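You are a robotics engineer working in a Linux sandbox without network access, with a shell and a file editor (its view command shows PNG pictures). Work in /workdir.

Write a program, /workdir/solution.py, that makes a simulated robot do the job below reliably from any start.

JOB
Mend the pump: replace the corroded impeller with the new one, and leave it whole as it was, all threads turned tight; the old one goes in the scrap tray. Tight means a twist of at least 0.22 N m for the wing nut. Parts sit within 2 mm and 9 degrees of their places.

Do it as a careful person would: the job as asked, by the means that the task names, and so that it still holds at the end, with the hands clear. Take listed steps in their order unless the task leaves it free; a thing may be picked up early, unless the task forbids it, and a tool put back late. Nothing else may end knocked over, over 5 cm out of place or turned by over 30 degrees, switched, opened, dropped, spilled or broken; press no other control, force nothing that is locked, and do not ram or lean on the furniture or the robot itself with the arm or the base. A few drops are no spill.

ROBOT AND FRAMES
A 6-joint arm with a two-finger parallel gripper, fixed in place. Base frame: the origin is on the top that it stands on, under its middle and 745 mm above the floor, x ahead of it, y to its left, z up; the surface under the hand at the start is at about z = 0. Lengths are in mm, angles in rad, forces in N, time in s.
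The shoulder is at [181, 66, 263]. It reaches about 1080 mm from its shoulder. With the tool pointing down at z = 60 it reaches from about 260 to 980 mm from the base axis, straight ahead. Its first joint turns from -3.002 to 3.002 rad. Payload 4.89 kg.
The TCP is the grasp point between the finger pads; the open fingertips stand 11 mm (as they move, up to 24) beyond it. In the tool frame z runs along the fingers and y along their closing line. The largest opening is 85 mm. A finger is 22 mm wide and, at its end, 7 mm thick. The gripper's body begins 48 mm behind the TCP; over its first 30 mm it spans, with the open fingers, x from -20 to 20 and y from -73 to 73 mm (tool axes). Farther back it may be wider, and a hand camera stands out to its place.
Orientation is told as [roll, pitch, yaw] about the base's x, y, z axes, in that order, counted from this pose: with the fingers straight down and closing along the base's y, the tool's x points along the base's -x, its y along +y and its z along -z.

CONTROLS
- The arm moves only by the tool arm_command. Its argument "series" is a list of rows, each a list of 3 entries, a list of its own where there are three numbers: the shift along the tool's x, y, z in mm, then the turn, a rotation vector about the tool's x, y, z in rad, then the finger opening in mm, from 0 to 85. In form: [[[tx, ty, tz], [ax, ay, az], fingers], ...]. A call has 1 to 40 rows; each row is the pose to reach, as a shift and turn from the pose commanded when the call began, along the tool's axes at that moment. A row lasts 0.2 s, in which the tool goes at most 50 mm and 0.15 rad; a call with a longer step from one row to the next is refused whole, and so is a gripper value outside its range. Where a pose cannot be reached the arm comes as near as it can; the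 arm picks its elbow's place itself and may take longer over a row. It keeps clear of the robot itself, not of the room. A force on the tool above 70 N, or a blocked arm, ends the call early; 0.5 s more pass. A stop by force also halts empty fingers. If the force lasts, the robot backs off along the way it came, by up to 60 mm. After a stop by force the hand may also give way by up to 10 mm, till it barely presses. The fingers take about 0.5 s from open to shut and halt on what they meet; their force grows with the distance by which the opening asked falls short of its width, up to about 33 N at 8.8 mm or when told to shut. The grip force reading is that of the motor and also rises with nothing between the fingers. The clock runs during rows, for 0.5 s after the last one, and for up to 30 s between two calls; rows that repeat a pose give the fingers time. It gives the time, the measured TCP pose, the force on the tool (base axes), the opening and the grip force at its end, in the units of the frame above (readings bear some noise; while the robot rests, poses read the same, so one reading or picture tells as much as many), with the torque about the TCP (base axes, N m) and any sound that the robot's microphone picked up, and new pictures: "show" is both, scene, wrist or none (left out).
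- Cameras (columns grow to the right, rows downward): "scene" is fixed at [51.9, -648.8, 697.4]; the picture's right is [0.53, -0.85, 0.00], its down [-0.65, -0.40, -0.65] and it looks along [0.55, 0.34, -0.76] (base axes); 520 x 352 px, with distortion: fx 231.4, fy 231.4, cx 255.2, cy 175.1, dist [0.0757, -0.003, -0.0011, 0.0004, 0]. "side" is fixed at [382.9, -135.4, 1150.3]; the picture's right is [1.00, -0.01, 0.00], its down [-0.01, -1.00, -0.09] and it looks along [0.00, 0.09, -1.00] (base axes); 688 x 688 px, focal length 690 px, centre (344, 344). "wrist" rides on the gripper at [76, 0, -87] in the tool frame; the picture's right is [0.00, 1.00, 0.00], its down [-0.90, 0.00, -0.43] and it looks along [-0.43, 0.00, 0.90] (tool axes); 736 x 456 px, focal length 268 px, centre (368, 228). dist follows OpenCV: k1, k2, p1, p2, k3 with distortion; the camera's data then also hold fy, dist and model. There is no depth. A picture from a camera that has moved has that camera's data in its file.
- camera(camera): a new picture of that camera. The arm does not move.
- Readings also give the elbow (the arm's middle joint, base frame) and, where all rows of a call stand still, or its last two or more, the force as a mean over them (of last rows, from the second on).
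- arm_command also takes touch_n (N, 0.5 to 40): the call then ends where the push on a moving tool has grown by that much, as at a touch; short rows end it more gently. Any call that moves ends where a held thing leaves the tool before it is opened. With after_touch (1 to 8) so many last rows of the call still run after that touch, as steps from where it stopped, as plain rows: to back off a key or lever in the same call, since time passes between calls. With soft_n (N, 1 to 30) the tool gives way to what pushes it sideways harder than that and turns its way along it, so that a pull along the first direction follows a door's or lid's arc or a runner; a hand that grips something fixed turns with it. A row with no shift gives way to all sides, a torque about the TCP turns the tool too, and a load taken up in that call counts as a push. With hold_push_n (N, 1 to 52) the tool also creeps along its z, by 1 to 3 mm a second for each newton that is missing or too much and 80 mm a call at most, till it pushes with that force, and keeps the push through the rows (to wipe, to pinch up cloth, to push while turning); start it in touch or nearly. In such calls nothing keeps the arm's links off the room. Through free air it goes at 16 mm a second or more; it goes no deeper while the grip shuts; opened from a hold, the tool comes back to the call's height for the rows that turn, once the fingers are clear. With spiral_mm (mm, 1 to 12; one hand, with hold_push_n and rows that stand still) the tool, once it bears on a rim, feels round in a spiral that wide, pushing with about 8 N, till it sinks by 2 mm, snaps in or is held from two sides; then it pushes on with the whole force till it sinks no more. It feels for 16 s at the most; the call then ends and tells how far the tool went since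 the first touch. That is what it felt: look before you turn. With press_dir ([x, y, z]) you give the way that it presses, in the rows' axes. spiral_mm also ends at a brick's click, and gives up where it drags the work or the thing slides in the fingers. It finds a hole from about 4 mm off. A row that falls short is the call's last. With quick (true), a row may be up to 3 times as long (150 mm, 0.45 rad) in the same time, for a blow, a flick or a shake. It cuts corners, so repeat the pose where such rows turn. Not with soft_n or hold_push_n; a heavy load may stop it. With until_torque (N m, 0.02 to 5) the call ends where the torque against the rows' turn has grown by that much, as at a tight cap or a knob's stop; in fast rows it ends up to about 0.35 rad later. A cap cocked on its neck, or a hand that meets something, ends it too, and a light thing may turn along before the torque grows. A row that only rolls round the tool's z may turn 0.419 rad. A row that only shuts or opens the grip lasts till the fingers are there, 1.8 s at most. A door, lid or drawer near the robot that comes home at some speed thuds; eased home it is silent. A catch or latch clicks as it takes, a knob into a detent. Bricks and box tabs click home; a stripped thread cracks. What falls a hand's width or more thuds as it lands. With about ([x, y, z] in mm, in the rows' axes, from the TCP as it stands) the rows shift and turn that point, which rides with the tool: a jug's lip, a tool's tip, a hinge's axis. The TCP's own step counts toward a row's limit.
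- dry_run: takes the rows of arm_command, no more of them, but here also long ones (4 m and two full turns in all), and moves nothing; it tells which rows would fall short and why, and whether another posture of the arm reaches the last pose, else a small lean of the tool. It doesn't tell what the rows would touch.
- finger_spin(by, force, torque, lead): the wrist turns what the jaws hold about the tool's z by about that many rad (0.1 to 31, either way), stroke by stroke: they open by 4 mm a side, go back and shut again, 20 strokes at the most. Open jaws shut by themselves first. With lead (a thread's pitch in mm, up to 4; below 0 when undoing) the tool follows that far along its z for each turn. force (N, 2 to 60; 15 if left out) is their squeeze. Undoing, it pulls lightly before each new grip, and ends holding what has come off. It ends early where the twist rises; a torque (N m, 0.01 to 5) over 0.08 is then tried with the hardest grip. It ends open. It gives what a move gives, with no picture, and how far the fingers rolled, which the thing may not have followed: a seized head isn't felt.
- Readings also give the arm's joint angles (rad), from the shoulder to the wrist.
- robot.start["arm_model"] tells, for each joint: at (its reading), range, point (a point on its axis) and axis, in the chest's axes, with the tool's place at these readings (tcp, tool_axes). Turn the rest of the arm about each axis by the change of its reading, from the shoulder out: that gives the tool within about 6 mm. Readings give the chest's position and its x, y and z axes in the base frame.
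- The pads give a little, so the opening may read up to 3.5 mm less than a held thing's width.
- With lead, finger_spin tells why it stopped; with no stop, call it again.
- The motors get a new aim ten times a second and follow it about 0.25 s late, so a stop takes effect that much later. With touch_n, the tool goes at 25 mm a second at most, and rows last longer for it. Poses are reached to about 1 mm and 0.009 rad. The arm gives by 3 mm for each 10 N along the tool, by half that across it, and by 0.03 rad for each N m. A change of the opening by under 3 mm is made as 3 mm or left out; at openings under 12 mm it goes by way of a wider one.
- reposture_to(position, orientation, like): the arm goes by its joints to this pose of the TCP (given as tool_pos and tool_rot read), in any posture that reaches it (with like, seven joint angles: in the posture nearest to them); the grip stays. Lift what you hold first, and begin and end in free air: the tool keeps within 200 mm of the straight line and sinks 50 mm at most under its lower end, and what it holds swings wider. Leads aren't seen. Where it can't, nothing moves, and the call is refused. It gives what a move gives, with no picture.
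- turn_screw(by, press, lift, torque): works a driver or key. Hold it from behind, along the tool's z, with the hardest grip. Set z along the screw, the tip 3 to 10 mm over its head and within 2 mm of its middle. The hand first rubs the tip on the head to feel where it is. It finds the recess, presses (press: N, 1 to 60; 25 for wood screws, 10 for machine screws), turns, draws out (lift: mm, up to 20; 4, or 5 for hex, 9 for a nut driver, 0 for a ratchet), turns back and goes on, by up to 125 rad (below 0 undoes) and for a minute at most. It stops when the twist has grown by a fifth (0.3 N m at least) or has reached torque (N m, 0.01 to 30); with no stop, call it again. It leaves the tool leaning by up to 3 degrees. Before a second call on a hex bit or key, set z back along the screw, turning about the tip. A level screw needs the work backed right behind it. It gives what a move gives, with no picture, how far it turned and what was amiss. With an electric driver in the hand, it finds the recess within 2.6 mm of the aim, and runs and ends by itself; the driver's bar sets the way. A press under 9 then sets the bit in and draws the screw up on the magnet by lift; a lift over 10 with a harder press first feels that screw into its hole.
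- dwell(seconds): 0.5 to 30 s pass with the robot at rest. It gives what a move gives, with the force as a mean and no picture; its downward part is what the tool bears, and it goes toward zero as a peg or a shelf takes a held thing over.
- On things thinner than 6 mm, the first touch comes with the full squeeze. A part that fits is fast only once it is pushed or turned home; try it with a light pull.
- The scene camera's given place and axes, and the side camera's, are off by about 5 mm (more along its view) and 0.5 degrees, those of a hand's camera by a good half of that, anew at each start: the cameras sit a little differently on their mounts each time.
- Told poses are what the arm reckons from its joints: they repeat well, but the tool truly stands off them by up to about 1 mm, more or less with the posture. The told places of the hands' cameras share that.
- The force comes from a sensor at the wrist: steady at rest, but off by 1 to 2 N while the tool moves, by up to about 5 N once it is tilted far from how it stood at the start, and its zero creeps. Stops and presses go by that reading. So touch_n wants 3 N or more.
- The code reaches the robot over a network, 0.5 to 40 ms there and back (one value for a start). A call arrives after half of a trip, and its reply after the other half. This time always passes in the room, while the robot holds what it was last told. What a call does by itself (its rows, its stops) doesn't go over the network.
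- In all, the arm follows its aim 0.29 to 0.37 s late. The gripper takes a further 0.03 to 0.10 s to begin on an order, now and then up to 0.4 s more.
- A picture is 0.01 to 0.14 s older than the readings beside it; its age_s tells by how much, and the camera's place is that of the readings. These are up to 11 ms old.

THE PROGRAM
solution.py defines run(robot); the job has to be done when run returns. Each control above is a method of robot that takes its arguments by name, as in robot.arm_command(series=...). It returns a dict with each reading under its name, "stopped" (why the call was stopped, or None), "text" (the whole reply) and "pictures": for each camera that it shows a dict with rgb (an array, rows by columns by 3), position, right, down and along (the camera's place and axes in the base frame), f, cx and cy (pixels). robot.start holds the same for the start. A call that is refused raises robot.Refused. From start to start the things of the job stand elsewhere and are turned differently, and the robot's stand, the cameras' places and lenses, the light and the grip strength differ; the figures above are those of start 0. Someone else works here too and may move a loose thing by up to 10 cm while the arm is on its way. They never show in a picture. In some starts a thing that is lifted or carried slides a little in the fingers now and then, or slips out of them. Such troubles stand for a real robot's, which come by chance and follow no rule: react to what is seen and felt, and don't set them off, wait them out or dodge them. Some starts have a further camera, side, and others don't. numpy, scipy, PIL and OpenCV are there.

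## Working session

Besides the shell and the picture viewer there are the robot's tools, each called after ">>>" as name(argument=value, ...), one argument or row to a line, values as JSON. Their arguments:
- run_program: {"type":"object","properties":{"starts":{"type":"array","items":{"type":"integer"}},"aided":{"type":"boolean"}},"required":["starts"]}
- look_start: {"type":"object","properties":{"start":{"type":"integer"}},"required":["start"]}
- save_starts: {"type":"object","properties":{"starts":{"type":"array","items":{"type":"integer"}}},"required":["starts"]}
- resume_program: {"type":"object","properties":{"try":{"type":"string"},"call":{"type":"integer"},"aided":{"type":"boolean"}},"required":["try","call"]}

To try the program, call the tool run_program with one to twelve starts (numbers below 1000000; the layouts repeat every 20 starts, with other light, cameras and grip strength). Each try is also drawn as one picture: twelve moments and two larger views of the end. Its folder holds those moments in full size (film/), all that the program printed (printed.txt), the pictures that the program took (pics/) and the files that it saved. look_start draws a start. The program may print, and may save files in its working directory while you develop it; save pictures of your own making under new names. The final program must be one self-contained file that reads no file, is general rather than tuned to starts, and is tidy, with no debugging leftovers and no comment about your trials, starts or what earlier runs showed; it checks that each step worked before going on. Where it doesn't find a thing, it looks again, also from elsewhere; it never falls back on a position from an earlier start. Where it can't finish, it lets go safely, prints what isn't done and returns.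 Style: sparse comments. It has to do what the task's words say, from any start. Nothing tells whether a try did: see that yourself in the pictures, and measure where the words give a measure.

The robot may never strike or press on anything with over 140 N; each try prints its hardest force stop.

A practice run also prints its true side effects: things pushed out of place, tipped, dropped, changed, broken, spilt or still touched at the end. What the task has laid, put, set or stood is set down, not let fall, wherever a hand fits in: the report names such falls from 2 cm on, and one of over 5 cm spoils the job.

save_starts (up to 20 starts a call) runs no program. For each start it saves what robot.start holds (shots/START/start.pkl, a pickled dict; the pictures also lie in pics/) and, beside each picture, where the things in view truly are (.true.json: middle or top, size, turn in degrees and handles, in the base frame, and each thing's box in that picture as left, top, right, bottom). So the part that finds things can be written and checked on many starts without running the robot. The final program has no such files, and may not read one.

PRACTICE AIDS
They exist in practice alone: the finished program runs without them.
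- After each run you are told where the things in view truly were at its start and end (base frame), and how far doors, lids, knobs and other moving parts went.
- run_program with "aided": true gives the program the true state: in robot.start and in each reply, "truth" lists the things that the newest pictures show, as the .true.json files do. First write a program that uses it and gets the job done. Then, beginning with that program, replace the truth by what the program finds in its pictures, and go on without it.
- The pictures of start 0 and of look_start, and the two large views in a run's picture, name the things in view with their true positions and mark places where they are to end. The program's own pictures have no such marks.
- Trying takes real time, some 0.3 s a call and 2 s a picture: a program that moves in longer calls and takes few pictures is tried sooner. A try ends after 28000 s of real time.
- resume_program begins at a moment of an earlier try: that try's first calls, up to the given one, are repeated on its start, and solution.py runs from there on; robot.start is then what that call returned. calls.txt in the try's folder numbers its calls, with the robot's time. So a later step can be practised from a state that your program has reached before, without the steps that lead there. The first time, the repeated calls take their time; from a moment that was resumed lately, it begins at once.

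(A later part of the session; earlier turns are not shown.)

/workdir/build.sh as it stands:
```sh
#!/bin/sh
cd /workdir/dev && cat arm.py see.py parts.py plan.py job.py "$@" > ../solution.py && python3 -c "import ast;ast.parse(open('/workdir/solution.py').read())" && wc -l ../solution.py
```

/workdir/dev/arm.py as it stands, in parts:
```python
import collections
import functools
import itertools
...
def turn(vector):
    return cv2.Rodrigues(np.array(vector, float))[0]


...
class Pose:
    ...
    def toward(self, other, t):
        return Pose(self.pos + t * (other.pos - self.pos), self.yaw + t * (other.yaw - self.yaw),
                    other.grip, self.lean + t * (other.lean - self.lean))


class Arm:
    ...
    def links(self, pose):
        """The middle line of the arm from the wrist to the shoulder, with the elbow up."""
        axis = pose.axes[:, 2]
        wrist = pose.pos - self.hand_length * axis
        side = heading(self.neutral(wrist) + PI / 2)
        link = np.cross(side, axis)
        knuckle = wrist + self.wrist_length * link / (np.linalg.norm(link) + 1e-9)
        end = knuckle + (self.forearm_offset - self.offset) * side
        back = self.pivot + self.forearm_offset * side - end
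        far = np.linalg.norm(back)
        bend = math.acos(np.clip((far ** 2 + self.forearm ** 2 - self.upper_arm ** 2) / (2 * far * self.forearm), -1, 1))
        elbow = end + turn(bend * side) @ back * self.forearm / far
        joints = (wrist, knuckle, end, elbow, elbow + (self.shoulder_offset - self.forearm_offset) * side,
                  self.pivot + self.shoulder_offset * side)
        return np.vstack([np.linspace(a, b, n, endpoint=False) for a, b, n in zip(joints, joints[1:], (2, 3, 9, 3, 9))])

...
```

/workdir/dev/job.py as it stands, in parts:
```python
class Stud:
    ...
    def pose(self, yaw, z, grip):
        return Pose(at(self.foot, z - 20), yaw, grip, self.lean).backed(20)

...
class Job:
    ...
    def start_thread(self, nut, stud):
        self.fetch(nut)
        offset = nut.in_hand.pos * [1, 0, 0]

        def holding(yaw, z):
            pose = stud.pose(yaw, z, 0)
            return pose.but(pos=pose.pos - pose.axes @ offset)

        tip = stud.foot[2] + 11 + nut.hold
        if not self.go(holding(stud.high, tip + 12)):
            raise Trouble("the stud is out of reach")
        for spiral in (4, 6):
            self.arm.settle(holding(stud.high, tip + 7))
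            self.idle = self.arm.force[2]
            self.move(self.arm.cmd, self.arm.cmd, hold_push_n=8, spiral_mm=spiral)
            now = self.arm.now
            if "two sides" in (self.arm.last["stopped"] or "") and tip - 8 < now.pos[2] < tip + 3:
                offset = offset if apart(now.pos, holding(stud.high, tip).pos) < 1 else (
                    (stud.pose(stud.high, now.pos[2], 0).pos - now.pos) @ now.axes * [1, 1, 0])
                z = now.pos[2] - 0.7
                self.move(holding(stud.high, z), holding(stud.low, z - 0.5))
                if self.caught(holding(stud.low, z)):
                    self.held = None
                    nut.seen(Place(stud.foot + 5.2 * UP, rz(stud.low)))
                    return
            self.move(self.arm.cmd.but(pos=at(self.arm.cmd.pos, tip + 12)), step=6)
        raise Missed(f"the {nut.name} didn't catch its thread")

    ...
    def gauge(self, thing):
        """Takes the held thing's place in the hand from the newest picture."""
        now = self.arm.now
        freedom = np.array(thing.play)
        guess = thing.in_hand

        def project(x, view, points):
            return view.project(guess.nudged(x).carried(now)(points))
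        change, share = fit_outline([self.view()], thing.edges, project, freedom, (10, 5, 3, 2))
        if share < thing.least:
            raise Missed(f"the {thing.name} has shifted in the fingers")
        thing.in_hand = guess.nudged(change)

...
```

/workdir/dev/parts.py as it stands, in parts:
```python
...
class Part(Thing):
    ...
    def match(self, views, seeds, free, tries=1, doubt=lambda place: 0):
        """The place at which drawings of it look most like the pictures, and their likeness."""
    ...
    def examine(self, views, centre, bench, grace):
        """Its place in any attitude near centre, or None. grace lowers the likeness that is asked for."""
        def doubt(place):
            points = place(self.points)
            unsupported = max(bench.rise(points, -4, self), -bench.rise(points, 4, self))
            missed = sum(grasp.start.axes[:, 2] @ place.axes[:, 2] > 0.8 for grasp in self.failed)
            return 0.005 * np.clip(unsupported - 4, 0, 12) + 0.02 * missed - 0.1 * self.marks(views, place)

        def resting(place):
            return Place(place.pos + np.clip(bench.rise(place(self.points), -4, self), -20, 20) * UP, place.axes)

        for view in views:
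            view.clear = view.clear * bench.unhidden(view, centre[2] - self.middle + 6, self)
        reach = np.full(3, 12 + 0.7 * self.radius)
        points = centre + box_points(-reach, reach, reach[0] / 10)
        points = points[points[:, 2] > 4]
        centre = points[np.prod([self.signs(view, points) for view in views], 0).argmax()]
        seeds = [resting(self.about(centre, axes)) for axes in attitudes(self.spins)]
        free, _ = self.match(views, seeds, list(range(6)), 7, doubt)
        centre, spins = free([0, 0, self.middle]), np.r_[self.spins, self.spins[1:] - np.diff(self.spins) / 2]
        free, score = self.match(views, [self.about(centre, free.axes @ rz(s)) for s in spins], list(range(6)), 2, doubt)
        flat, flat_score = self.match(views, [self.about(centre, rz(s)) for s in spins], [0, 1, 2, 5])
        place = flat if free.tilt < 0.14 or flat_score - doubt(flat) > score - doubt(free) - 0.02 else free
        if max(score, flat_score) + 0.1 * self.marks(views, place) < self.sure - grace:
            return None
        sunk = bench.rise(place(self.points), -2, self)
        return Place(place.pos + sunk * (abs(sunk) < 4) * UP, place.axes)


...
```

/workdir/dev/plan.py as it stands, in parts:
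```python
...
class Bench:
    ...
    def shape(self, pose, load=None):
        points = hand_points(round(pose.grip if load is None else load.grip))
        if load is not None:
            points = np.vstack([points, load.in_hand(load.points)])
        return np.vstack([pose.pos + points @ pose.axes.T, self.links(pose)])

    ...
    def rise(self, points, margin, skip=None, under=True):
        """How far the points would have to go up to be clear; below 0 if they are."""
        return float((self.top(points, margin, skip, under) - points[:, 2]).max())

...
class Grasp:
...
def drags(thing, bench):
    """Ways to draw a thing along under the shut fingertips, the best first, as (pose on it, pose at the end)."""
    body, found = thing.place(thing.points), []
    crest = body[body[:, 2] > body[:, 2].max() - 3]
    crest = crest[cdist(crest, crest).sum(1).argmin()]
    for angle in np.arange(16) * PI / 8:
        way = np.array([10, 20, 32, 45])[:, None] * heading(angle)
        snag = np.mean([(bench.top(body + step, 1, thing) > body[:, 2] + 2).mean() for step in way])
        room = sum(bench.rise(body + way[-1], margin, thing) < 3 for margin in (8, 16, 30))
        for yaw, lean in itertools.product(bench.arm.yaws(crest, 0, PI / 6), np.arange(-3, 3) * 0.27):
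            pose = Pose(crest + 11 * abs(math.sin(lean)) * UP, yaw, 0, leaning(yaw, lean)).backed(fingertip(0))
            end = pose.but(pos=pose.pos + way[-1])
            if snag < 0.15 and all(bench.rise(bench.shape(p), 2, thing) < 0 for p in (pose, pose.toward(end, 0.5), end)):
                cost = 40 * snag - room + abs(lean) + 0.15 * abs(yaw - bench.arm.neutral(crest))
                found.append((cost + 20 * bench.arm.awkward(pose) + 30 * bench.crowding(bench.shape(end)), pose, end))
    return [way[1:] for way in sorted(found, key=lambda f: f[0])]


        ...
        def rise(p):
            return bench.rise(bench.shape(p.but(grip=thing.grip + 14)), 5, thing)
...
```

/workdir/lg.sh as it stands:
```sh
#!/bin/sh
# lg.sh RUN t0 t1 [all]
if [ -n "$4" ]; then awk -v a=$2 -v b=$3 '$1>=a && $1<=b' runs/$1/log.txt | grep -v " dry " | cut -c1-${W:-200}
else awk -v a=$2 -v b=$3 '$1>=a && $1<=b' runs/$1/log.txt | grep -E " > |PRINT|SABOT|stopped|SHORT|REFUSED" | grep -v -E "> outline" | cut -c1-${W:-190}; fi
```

```bash
cd /workdir && cat > /tmp/e6.py <<'EOF'
import sys; sys.path.insert(0,'/workdir/dev'); from ed import ed
ed('arm.py',
'import collections\n','''"""Mends the pump: wing nuts and cover off, corroded impeller into the scrap tray, new one in, and all back on."""
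import collections
''',
'''        bend = math.acos(np.clip((far ** 2 + self.forearm ** 2 - self.upper_arm ** 2) / (2 * far * self.forearm), -1, 1))
        elbow = end + turn(bend * side) @ back * self.forearm / far
''','''        cosine = (far ** 2 + self.forearm ** 2 - self.upper_arm ** 2) / (2 * far * self.forearm)
        elbow = end + turn(math.acos(np.clip(cosine, -1, 1)) * side) @ back * self.forearm / far
''')
ed('parts.py',
'''        free, _ = self.match(views, seeds, list(range(6)), 7, doubt)
''','''        anyhow = list(range(6))
        free, _ = self.match(views, seeds, anyhow, 7, doubt)
''',
'''for s in spins], list(range(6)), 2, doubt)''','''for s in spins], anyhow, 2, doubt)''')
ed('plan.py',
'''            if snag < 0.15 and all(bench.rise(bench.shape(p), 2, thing) < 0 for p in (pose, pose.toward(end, 0.5), end)):
''','''            if snag < 0.15 and all(bench.rise(bench.shape(pose.toward(end, t)), 2, thing) < 0 for t in (0, 0.5, 1)):
''')
ed('job.py',
'''        now = self.arm.now
        freedom = np.array(thing.play)
        guess = thing.in_hand
''','''        now, guess = self.arm.now, thing.in_hand
''','thing.edges, project, freedom, (10','thing.edges, project, thing.play, (10')
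EOF
python3 /tmp/e6.py; ./build.sh debug.py;  awk 'length>120{print FILENAME":"FNR": "length}' dev/{arm,see,parts,plan,job}.py
```

```text
2054 ../solution.py
```

>>> run_program(
  starts=[60,61,62,63,64,65,66,67,68,69,70,71],
  aided=true,
)

```text
start 60: the program ran to its end; ended at 915 s after 293 calls; force stops 0; side effects: none; picture: runs/040_start60/film.png
truly, at the start (base frame, mm): new impeller middle [560.0, -93.0, 13.0], turned 31.0 degrees; pump cover middle [387.0, -179.0, 176.0], turned -45.0 degrees; wing nut middle [349.0, -120.0, 171.0], turned -45.0 degrees; wing nut middle [445.0, -216.0, 171.0], turned -45.0 degrees; corroded impeller middle [397.0, -168.0, 165.0], turned -45.0 degrees; scrap tray inside top [643.0, -202.0, 4.0], turned 142.0 degrees
truly, at the end (base frame, mm): new impeller middle [397.0, -168.0, 165.0], turned 41.0 degrees; pump cover middle [387.0, -179.0, 176.0], turned -45.0 degrees; wing nut middle [349.0, -120.0, 171.0], turned -13.0 degrees; wing nut middle [445.0, -216.0, 171.0], turned 31.0 degrees; corroded impeller middle [644.0, -202.0, 17.0], turned -32.0 degrees; scrap tray inside top [643.0, -202.0, 4.0], turned 142.0 degrees; scrap tray middle [643.0, -202.0, 14.0], turned 142.0 degrees
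281 Trying again: the second wing nut slipped out
384 Trying again: the second wing nut slipped out
600 Trying again: the second wing nut slipped out
907 The pump is mended.

start 61: the program ran to its end; ended at 688 s after 217 calls; force stops 0; side effects: none; picture: runs/040_start61/film.png
truly, at the start (base frame, mm): new impeller middle [460.0, -323.0, 13.0], turned 34.0 degrees; pump cover middle [316.0, -179.0, 176.0], turned -45.0 degrees; wing nut middle [279.0, -120.0, 171.0], turned -45.0 degrees; wing nut middle [375.0, -216.0, 171.0], turned -45.0 degrees; corroded impeller middle [327.0, -168.0, 165.0], turned -45.0 degrees; scrap tray inside top [629.0, -325.0, 4.0], turned -45.0 degrees; pump leaflet middle [257.0, 263.0, 133.0], turned -63.0 degrees
truly, at the end (base frame, mm): new impeller middle [327.0, -168.0, 165.0], turned 135.0 degrees; pump cover middle [316.0, -178.0, 176.0], turned -45.0 degrees; wing nut middle [279.0, -120.0, 171.0], turned -23.0 degrees; wing nut middle [375.0, -216.0, 171.0], turned 9.0 degrees; corroded impeller middle [629.0, -327.0, 17.0], turned -42.0 degrees; scrap tray inside top [629.0, -325.0, 4.0], turned -45.0 degrees; scrap tray middle [629.0, -325.0, 14.0], turned -45.0 degrees
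680 The pump is mended.

start 62: the program ran to its end; ended at 689 s after 227 calls; force stops 0; side effects: none; picture: runs/040_start62/film.png
truly, at the start (base frame, mm): new impeller middle [618.0, -286.0, 13.0], turned 178.0 degrees; pump cover middle [351.0, -356.0, 176.0], turned -45.0 degrees; wing nut middle [314.0, -297.0, 171.0], turned -45.0 degrees; wing nut middle [410.0, -393.0, 171.0], turned -45.0 degrees; corroded impeller middle [362.0, -345.0, 165.0], turned -45.0 degrees; scrap tray inside top [665.0, -502.0, 4.0], turned -45.0 degrees
truly, at the end (base frame, mm): new impeller middle [362.0, -345.0, 165.0], turned 134.0 degrees; pump cover middle [352.0, -356.0, 176.0], turned -45.0 degrees; wing nut middle [314.0, -297.0, 171.0], turned -40.0 degrees; wing nut middle [410.0, -393.0, 171.0], turned 9.0 degrees; corroded impeller middle [664.0, -503.0, 17.0], turned -49.0 degrees; scrap tray inside top [665.0, -502.0, 4.0], turned -45.0 degrees; scrap tray middle [665.0, -502.0, 14.0], turned -45.0 degrees
681 The pump is mended.

start 63: the program ran to its end; ended at 736 s after 236 calls; force stops 0; side effects: none; picture: runs/040_start63/film.png
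truly, at the start (base frame, mm): new impeller middle [410.0, -390.0, 13.0], turned -150.0 degrees; pump cover middle [245.0, -320.0, 176.0], turned -45.0 degrees; wing nut middle [208.0, -262.0, 171.0], turned -45.0 degrees; wing nut middle [304.0, -358.0, 171.0], turned -45.0 degrees; corroded impeller middle [256.0, -310.0, 165.0], turned -45.0 degrees; scrap tray inside top [559.0, -467.0, 4.0], turned -45.0 degrees
truly, at the end (base frame, mm): new impeller middle [256.0, -310.0, 165.0], turned -136.0 degrees; pump cover middle [246.0, -321.0, 176.0], turned -45.0 degrees; wing nut middle [208.0, -262.0, 171.0], turned -53.0 degrees; wing nut middle [304.0, -358.0, 171.0], turned 4.0 degrees; corroded impeller middle [560.0, -467.0, 17.0], turned -54.0 degrees; scrap tray inside top [559.0, -467.0, 4.0], turned -45.0 degrees; scrap tray middle [559.0, -467.0, 14.0], turned -45.0 degrees
359 Trying again: the new impeller wasn't where it had been seen
728 The pump is mended.

start 64: the program ran to its end; ended at 679 s after 216 calls; force stops 0; side effects: none; picture: runs/040_start64/film.png
truly, at the start (base frame, mm): new impeller middle [473.0, -306.0, 13.0], turned -54.0 degrees; pump cover middle [281.0, -285.0, 176.0], turned -45.0 degrees; wing nut middle [243.0, -226.0, 171.0], turned -45.0 degrees; wing nut middle [339.0, -322.0, 171.0], turned -45.0 degrees; corroded impeller middle [291.0, -274.0, 165.0], turned -45.0 degrees; scrap tray inside top [594.0, -431.0, 4.0], turned -45.0 degrees
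truly, at the end (base frame, mm): new impeller middle [291.0, -275.0, 165.0], turned -46.0 degrees; pump cover middle [281.0, -285.0, 176.0], turned -45.0 degrees; wing nut middle [243.0, -226.0, 171.0], turned -49.0 degrees; wing nut middle [339.0, -322.0, 171.0], turned 6.0 degrees; corroded impeller middle [593.0, -431.0, 17.0], turned -50.0 degrees; scrap tray inside top [594.0, -431.0, 4.0], turned -45.0 degrees; scrap tray middle [594.0, -431.0, 14.0], turned -45.0 degrees
670 The pump is mended.

start 65: the program ran to its end; ended at 732 s after 241 calls; force stops 0; side effects: none; picture: runs/040_start65/film.png
truly, at the start (base frame, mm): new impeller middle [675.0, -307.0, 13.0], turned -150.0 degrees; pump cover middle [422.0, -356.0, 176.0], turned -45.0 degrees; wing nut middle [385.0, -297.0, 171.0], turned -45.0 degrees; wing nut middle [481.0, -393.0, 171.0], turned -45.0 degrees; corroded impeller middle [433.0, -345.0, 165.0], turned -45.0 degrees; scrap tray inside top [643.0, -502.0, 4.0], turned 25.0 degrees; pump leaflet middle [413.0, 54.0, 133.0], turned -24.0 degrees
truly, at the end (base frame, mm): new impeller middle [432.0, -345.0, 165.0], turned -135.0 degrees; pump cover middle [422.0, -356.0, 176.0], turned -45.0 degrees; wing nut middle [385.0, -297.0, 171.0], turned -33.0 degrees; wing nut middle [481.0, -393.0, 171.0], turned 17.0 degrees; corroded impeller middle [644.0, -503.0, 17.0], turned -5.0 degrees; scrap tray inside top [643.0, -502.0, 4.0], turned 25.0 degrees; scrap tray middle [643.0, -502.0, 14.0], turned 25.0 degrees
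329 Trying again: the corroded impeller wasn't where it had been seen
724 The pump is mended.

start 66: the program ran to its end; ended at 694 s after 223 calls; force stops 0; side effects: none; picture: runs/040_start66/film.png
truly, at the start (base frame, mm): new impeller middle [463.0, -218.0, 13.0], turned -132.0 degrees; pump cover middle [281.0, -214.0, 176.0], turned -45.0 degrees; wing nut middle [243.0, -156.0, 171.0], turned -45.0 degrees; wing nut middle [339.0, -252.0, 171.0], turned -45.0 degrees; corroded impeller middle [291.0, -204.0, 165.0], turned -45.0 degrees; scrap tray inside top [537.0, -354.0, 4.0], turned 106.0 degrees; scrap tray middle [537.0, -354.0, 14.0], turned 106.0 degrees
truly, at the end (base frame, mm): new impeller middle [291.0, -203.0, 165.0], turned -134.0 degrees; pump cover middle [281.0, -214.0, 176.0], turned -45.0 degrees; wing nut middle [243.0, -156.0, 171.0], turned -45.0 degrees; wing nut middle [339.0, -252.0, 171.0], turned 17.0 degrees; corroded impeller middle [538.0, -354.0, 17.0], turned -49.0 degrees; scrap tray inside top [537.0, -354.0, 4.0], turned 106.0 degrees; scrap tray middle [537.0, -354.0, 14.0], turned 106.0 degrees
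686 The pump is mended.

start 67: the program ran to its end; ended at 811 s after 257 calls; force stops 0; side effects: none; picture: runs/040_start67/film.png
truly, at the start (base frame, mm): new impeller middle [505.0, -475.0, 13.0], turned -40.0 degrees; pump cover middle [351.0, -356.0, 176.0], turned -45.0 degrees; wing nut middle [314.0, -297.0, 171.0], turned -45.0 degrees; wing nut middle [410.0, -393.0, 171.0], turned -45.0 degrees; corroded impeller middle [362.0, -345.0, 165.0], turned -45.0 degrees; scrap tray inside top [665.0, -502.0, 4.0], turned -45.0 degrees
truly, at the end (base frame, mm): new impeller middle [362.0, -345.0, 165.0], turned 44.0 degrees; pump cover middle [351.0, -356.0, 176.0], turned -45.0 degrees; wing nut middle [314.0, -297.0, 171.0], turned -37.0 degrees; wing nut middle [410.0, -393.0, 171.0], turned 5.0 degrees; corroded impeller middle [665.0, -502.0, 17.0], turned -49.0 degrees; scrap tray inside top [665.0, -502.0, 4.0], turned -45.0 degrees; scrap tray middle [665.0, -502.0, 14.0], turned -45.0 degrees
280 Trying again: the second wing nut slipped out
803 The pump is mended.

start 68: the program ran to its end; ended at 689 s after 221 calls; force stops 0; side effects: none; picture: runs/040_start68/film.png
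truly, at the start (base frame, mm): new impeller middle [353.0, -374.0, 13.0], turned -135.0 degrees; pump cover middle [245.0, -250.0, 176.0], turned -45.0 degrees; wing nut middle [208.0, -191.0, 171.0], turned -45.0 degrees; wing nut middle [304.0, -287.0, 171.0], turned -45.0 degrees; corroded impeller middle [256.0, -239.0, 165.0], turned -45.0 degrees; scrap tray inside top [559.0, -396.0, 4.0], turned -45.0 degrees
truly, at the end (base frame, mm): new impeller middle [256.0, -239.0, 165.0], turned 46.0 degrees; pump cover middle [246.0, -250.0, 176.0], turned -45.0 degrees; wing nut middle [208.0, -191.0, 171.0], turned -56.0 degrees; wing nut middle [304.0, -287.0, 171.0], turned 3.0 degrees; corroded impeller middle [559.0, -397.0, 17.0], turned -51.0 degrees; scrap tray inside top [559.0, -396.0, 4.0], turned -45.0 degrees; scrap tray middle [559.0, -396.0, 14.0], turned -45.0 degrees
681 The pump is mended.

start 69: the program ran to its end; ended at 1168 s after 395 calls; force stops 0; side effects: none; picture: runs/040_start69/film.png
truly, at the start (base frame, mm): new impeller middle [481.0, -398.0, 13.0], turned 55.0 degrees; pump cover middle [316.0, -320.0, 176.0], turned -45.0 degrees; wing nut middle [279.0, -262.0, 171.0], turned -45.0 degrees; wing nut middle [375.0, -358.0, 171.0], turned -45.0 degrees; corroded impeller middle [327.0, -310.0, 165.0], turned -45.0 degrees; scrap tray inside top [629.0, -467.0, 4.0], turned -45.0 degrees
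truly, at the end (base frame, mm): new impeller middle [327.0, -310.0, 165.0], turned 44.0 degrees; pump cover middle [316.0, -320.0, 176.0], turned -45.0 degrees; wing nut middle [279.0, -262.0, 171.0], turned -40.0 degrees; wing nut middle [375.0, -358.0, 171.0], turned -165.0 degrees; corroded impeller middle [629.0, -467.0, 17.0], turned -50.0 degrees; scrap tray inside top [629.0, -467.0, 4.0], turned -45.0 degrees; scrap tray middle [629.0, -467.0, 14.0], turned -45.0 degrees
328 Trying again: the cover slipped out
377 Trying again: the cover wasn't where it had been seen
659 Trying again: the first wing nut slipped out
871 Trying again: the first wing nut slipped out
919 Trying again: the first wing nut slipped out
1159 The pump is mended.

start 70: the program ran to its end; ended at 769 s after 247 calls; force stops 0; side effects: none; picture: runs/040_start70/film.png
truly, at the start (base frame, mm): new impeller middle [408.0, -413.0, 13.0], turned -56.0 degrees; pump cover middle [281.0, -285.0, 176.0], turned -45.0 degrees; wing nut middle [243.0, -226.0, 171.0], turned -45.0 degrees; wing nut middle [339.0, -322.0, 171.0], turned -45.0 degrees; corroded impeller middle [291.0, -274.0, 165.0], turned -45.0 degrees; scrap tray inside top [566.0, -359.0, 4.0], turned 90.0 degrees
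truly, at the end (base frame, mm): new impeller middle [291.0, -275.0, 165.0], turned -132.0 degrees; pump cover middle [281.0, -285.0, 176.0], turned -44.0 degrees; wing nut middle [243.0, -226.0, 171.0], turned -46.0 degrees; wing nut middle [339.0, -322.0, 171.0], turned -7.0 degrees; corroded impeller middle [567.0, -360.0, 17.0], turned -43.0 degrees; scrap tray inside top [566.0, -359.0, 4.0], turned 90.0 degrees; scrap tray middle [566.0, -359.0, 14.0], turned 90.0 degrees
149 Trying again: the first wing nut slipped out
760 The pump is mended.

start 71: the program ran to its end; ended at 746 s after 247 calls; force stops 0; side effects: none; picture: runs/040_start71/film.png
truly, at the start (base frame, mm): new impeller middle [639.0, -295.0, 13.0], turned -65.0 degrees; pump cover middle [422.0, -285.0, 176.0], turned -45.0 degrees; wing nut middle [385.0, -226.0, 171.0], turned -45.0 degrees; wing nut middle [481.0, -322.0, 171.0], turned -45.0 degrees; corroded impeller middle [433.0, -274.0, 165.0], turned -45.0 degrees; scrap tray inside top [735.0, -431.0, 4.0], turned -45.0 degrees
truly, at the end (base frame, mm): new impeller middle [433.0, -275.0, 165.0], turned -45.0 degrees; pump cover middle [422.0, -285.0, 176.0], turned -45.0 degrees; wing nut middle [385.0, -226.0, 171.0], turned -25.0 degrees; wing nut middle [481.0, -322.0, 171.0], turned 21.0 degrees; corroded impeller middle [735.0, -431.0, 17.0], turned -78.0 degrees; scrap tray inside top [735.0, -431.0, 4.0], turned -45.0 degrees; scrap tray middle [735.0, -431.0, 14.0], turned -45.0 degrees
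334 Trying again: the corroded impeller slipped out
738 The pump is mended.
```

```bash
cd /workdir; W=190 ./lg.sh 040_start65 312 330 all | grep -v "> match"; echo; W=190 ./lg.sh 040_start63 345 360 all | grep -v "> match"; echo;  W=190 ./lg.sh 040_start69 355 378 all | grep -v "> match"; echo; W=190 ./lg.sh 040_start69 862 921 all | grep -v "> match\|look_"
```

```text
 312.8 #84 scrap/take 26  [433.3, -344.7, 253.1] [-0.0, 0.0, -0.78] w 46.2 F [-0.32, 0.46, 0.03] Tz 0.0    d014_take
 321.7 #84   > outline [0.077, 0.489, 0.001, -0.0, -0.0, 0.001] share 0.80
 321.7 #84   > outline [0.091, -0.091, 0.001, -0.0, -0.0, -0.012] share 0.73
 321.7 #84   > refit corroded impeller [433.1, -345.0, 152.0] y45.1 t0 TRUE [433.0, -345.0, 165.0] y-45.0 t0 0.1s
 321.7 #85 scrap/take 10 {'touch_n': 5} [433.2, -344.2, 212.9] [-0.0, 0.0, -0.78] w 46.2 F [-0.2, 0.1, 0.6] Tz 0.0    d015_take
 324.5 #85   > outline [-0.35, 0.347, 0.0, -0.0, -0.0, 0.001] share 0.74
 324.5 #85   > outline [-0.027, -0.285, 0.001, 0.0, -0.0, -0.056] share 0.61
 324.5 #85   > refit corroded impeller [432.7, -344.9, 152.0] y46.1 t0 TRUE [433.0, -345.0, 165.0] y-45.0 t0 0.1s
 324.5 #86 scrap/take 7 {'touch_n': 5} [433.1, -344.0, 188.1] [-0.0, 0.0, -0.78] w 46.2 F [-0.3, 0.4, 0.3] Tz 0.01    d016_take
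 326.8 #86   > outline [-1.944, 0.715, -0.0, 0.0, 0.0, -0.178] share 0.50
 326.8 #86   > outline [0.441, -0.115, 0.0, 0.0, -0.0, -0.001] share 0.30
 326.8 #86   > refit corroded impeller None TRUE [433.0, -345.0, 165.0] y-45.0 t0 0.2s
 326.8 #87 scrap/take 3  [433.1, -344.0, 188.1] [-0.0, 0.0, -0.78] w 46.2 F [-0.23, 0.33, 0.47] Tz 0.02    
 328.2 #88 scrap/take 1  [433.0, -343.8, 228.3] [-0.0, -0.0, -0.78] w 46.2 F [0.3, 0.5, -0.4] Tz 0.0    
 329.0 #88 PRINT Trying again: the corroded impeller wasn't where it had been seen
 329.0 #90 sweeps/look_round 17  [458.1, -313.4, 330.3] [-0.0, 0.0, 0.89] w 85.1 F [-0.19, -0.08, 0.02] Tz 0.0    d017_look_round

 345.6 #96 scrap/set_down 6  [560.8, -465.2, 75.6] [-0.0, 0.0, -0.95] w 42.0 F [0.0, 0.3, -1.1] Tz -0.02    
 347.5 #97 run/scrap 2  [560.2, -464.9, 115.0] [-0.0, 0.0, -0.95] w 42.0 F [-0.1, 0.0, -0.5] Tz -0.01    d018_scrap
 348.6 #97   > refit scrap tray [558.0, -464.9, 0.0] y135.0 t0 TRUE [559.0, -467.0, 4.0] y-45.0 tNone 0.3s
 348.6 #97   > outline [0.482, -0.092, -0.0, -0.0, -0.0, 0.288] share 0.72
 348.6 #97   > outline [0.088, -0.293, -0.0, 0.0, 0.0, -0.261] share 0.58
 348.6 #97   > refit corroded impeller [560.6, -465.3, 4.0] y24.0 t0 TRUE [560.0, -467.0, 17.0] y-54.0 t0 0.1s
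 348.6 #99 fetch/take 10  [409.2, -389.5, 99.6] [0.01, -0.0, -1.17] w 46.1 F [0.3, -0.1, 0.0] Tz -0.01    d019_take
 354.1 #99   > outline [0.105, -1.644, 0.001, -0.0, -0.0, -0.001] share 0.47
 354.1 #99   > outline [0.565, -0.687, 0.001, -0.0, -0.0, -0.026] share 0.50
 354.1 #99   > refit new impeller [410.4, -388.9, 0.0] y30.6 t0 TRUE [410.0, -390.0, 13.0] y-150.0 t0 0.2s
 354.1 #100 fetch/take 10 {'touch_n': 5} [410.2, -389.2, 59.7] [0.01, -0.0, -1.17] w 46.1 F [-0.1, 0.2, 0.2] Tz 0.01    d020_take
 357.1 #100   > refit new impeller None TRUE [385.0, -465.0, 13.0] y-157.0 t0 0.0s
 357.1 #101 fetch/take 3  [410.2, -389.2, 59.8] [0.01, -0.0, -1.17] w 46.1 F [-0.14, 0.17, 0.24] Tz 0.01    
 358.5 #102 fetch/take 1  [410.1, -389.2, 100.2] [0.01, -0.0, -1.18] w 46.1 F [0.5, 0.4, -0.4] Tz -0.03    
 359.4 #102 PRINT Trying again: the new impeller wasn't where it had been seen
 359.4 #104 sweeps/look_round 24  [370.1, -395.3, 329.2] [-0.0, 0.0, -2.99] w 85.3 F [0.07, 0.12, -0.54] Tz -0.01    d021_look_round

 355.0 #99 _look_closely/look_closely 17  [318.4, -395.3, 318.9] [0.0, 0.0, -2.62] w 85.1 F [-0.07, -0.31, 0.42] Tz 0.01    d023_look_closely
 359.2 #99   > outline [-0.093, -0.718, 2.382, -0.046, 0.018, -0.0] share 0.74
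 359.2 #99   > outline [0.989, 2.233, 0.164, 0.045, -0.019, -0.001] share 0.76
 359.2 #99   > examine cover [326.7, -310.9, 149.6] y-44.9 t0 TRUE [326.6, -310.4, 176.0] y-45.0 t0 1.4s
 359.2 #101 take_off/take 20  [326.8, -310.9, 268.6] [0.0, -0.0, -0.78] w 64.4 F [0.2, -0.3, 0.5] Tz 0.02    d024_take
 369.5 #101   > outline [0.404, 0.04, 0.0, 0.0, 0.0, -0.022] share 0.91
 369.5 #101   > refit cover [327.1, -310.9, 149.6] y-45.0 t0 TRUE [326.6, -310.4, 176.0] y-45.0 t0 0.1s
 369.5 #102 take_off/take 10 {'touch_n': 5} [326.8, -311.0, 228.5] [0.0, -0.0, -0.78] w 64.4 F [-0.2, -0.2, 0.7] Tz 0.01    d025_take
 372.5 #102   > outline [0.064, -0.882, -0.0, 0.0, 0.0, 0.043] share 0.92
 372.5 #102   > refit cover [327.2, -310.7, 149.6] y-45.0 t0 TRUE [326.6, -310.4, 176.0] y-45.0 t0 0.1s
 372.5 #103 take_off/take 7 {'touch_n': 5} [327.2, -310.7, 203.1] [0.0, -0.0, -0.78] w 64.4 F [-0.4, -0.5, 0.8] Tz 0.01    d026_take
 374.8 #103   > outline [0.896, -0.306, -0.0, -0.0, 0.0, -0.107] share 0.49
 374.8 #103   > refit cover [327.1, -311.1, 149.6] y-54.8 t0 TRUE [326.6, -310.4, 176.0] y-45.0 t0 0.1s
 374.8 #104 take_off/take 3  [327.2, -310.6, 203.1] [0.0, -0.0, -0.78] w 64.4 F [-0.21, -0.3, 0.63] Tz 0.01    
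 376.3 #105 take_off/take 1  [327.5, -310.7, 243.3] [0.0, -0.0, -0.78] w 64.4 F [0.1, -0.4, 0.1] Tz -0.01    
 377.2 #105 PRINT Trying again: the cover wasn't where it had been seen
 377.2 #107 take_off/take 7  [327.5, -311.0, 268.3] [-0.0, 0.0, -0.95] w 64.4 F [-0.43, 0.11, -0.22] Tz 0.0    d027_take

 870.7 #290 screw_on/start_thread 0 {'seconds': 2} [375.7, -358.6, 210.7] [-0.0, -0.0, 0.43] w 0.0 F [0.36, -1.95, 7.43] Tz 0.02    
 870.7 #290 PRINT Trying again: the first wing nut slipped out
 885.4 #296   > candidates first wing nut [[375.0, -358.0, 180.0]] 2.5s
 901.0 #302   > examine first wing nut [375.2, -357.9, 165.2] y27.4 t0 TRUE [375.0, -358.0, 177.0] y28.0 t0 6.2s
 901.0 #304 unscrew/over_nut 8  [375.0, -358.6, 227.4] [0.0, 0.0, -2.66] w 16.3 F [-0.2, -0.6, 0.9] Tz 0.02    d086_over_nut
 909.6 #304   > refit first wing nut [374.9, -358.2, 165.2] y26.8 t0 TRUE [375.0, -358.0, 177.0] y28.0 t0 0.1s
 909.6 #305 take/unscrew 2  [375.1, -358.6, 221.1] [0.0, 0.0, -2.67] w 16.3 F [0.0, -0.2, 0.5] Tz 0.01    
 910.8 #306 take/unscrew 4 {'touch_n': 6} [375.0, -358.3, 201.2] [0.0, 0.0, -2.67] w 16.3 F [0.6, -0.6, 0.9] Tz 0.02    
 912.3 #307 take/unscrew 14  [378.5, -356.4, 204.2] [0.0, -0.02, 0.44] w 3.9 F [12.15, 5.38, 0.56] Tz 0.01    
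 916.0 #308 unscrew/caught 3  [377.2, -356.7, 205.9] [0.0, -0.01, 0.44] w 3.9 F [7.72, 2.29, -1.85] Tz 0.01    
 917.3 #308   > hold first wing nut in hand [-0.  0. 36.] 0.0s
 917.3 #309 fetch/lift 6  [375.5, -357.7, 231.1] [0.0, 0.0, 0.43] w 0.0 F [0.2, -0.5, -0.4] Tz 0.01 stopped in row 6: the held thing left the tool; the commanded pose is    
 918.9 #310 fetch/lift 0 {'seconds': 2} [375.5, -357.7, 231.1] [0.0, 0.0, 0.43] w 0.0 F [0.49, -0.64, -0.34] Tz 0.0    
 918.9 #310 PRINT Trying again: the first wing nut slipped out
```

```bash
cd /workdir && cat build.sh && wc -l dev/*.py solution.py
```

```text
#!/bin/sh
cd /workdir/dev && cat arm.py see.py parts.py plan.py job.py "$@" > ../solution.py && python3 -c "import ast;ast.parse(open('/workdir/solution.py').read())" && wc -l ../solution.py
   276 dev/arm.py
    59 dev/base.py
   153 dev/collect.py
   195 dev/collect2.py
     1 dev/conf.py
    85 dev/debug.py
    26 dev/e1.py
    30 dev/e2.py
    54 dev/e3.py
    31 dev/e4.py
    21 dev/e5.py
    18 dev/e6.py
    21 dev/e7.py
    11 dev/e8.py
    15 dev/e9.py
     8 dev/ed.py
    15 dev/g1.py
    19 dev/g2.py
    23 dev/g3.py
     9 dev/g4.py
    28 dev/g5.py
   625 dev/job.py
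    72 dev/loop.py
    39 dev/off.py
   382 dev/parts.py
   422 dev/plan.py
    30 dev/probe.py
    24 dev/sab.py
   264 dev/see.py
    10 dev/t1.py
     7 dev/t10.py
    45 dev/t11.py
    45 dev/t11b.py
    15 dev/t12.py
    54 dev/t13.py
    17 dev/t14.py
     9 dev/t15.py
    16 dev/t16.py
     6 dev/t17.py
    34 dev/t2.py
    21 dev/t3.py
    10 dev/t4.py
    10 dev/t5.py
    10 dev/t6.py
    23 dev/t7.py
     6 dev/t8.py
    61 dev/t9.py
    22 dev/vis.py
  2054 solution.py
  5431 total
```

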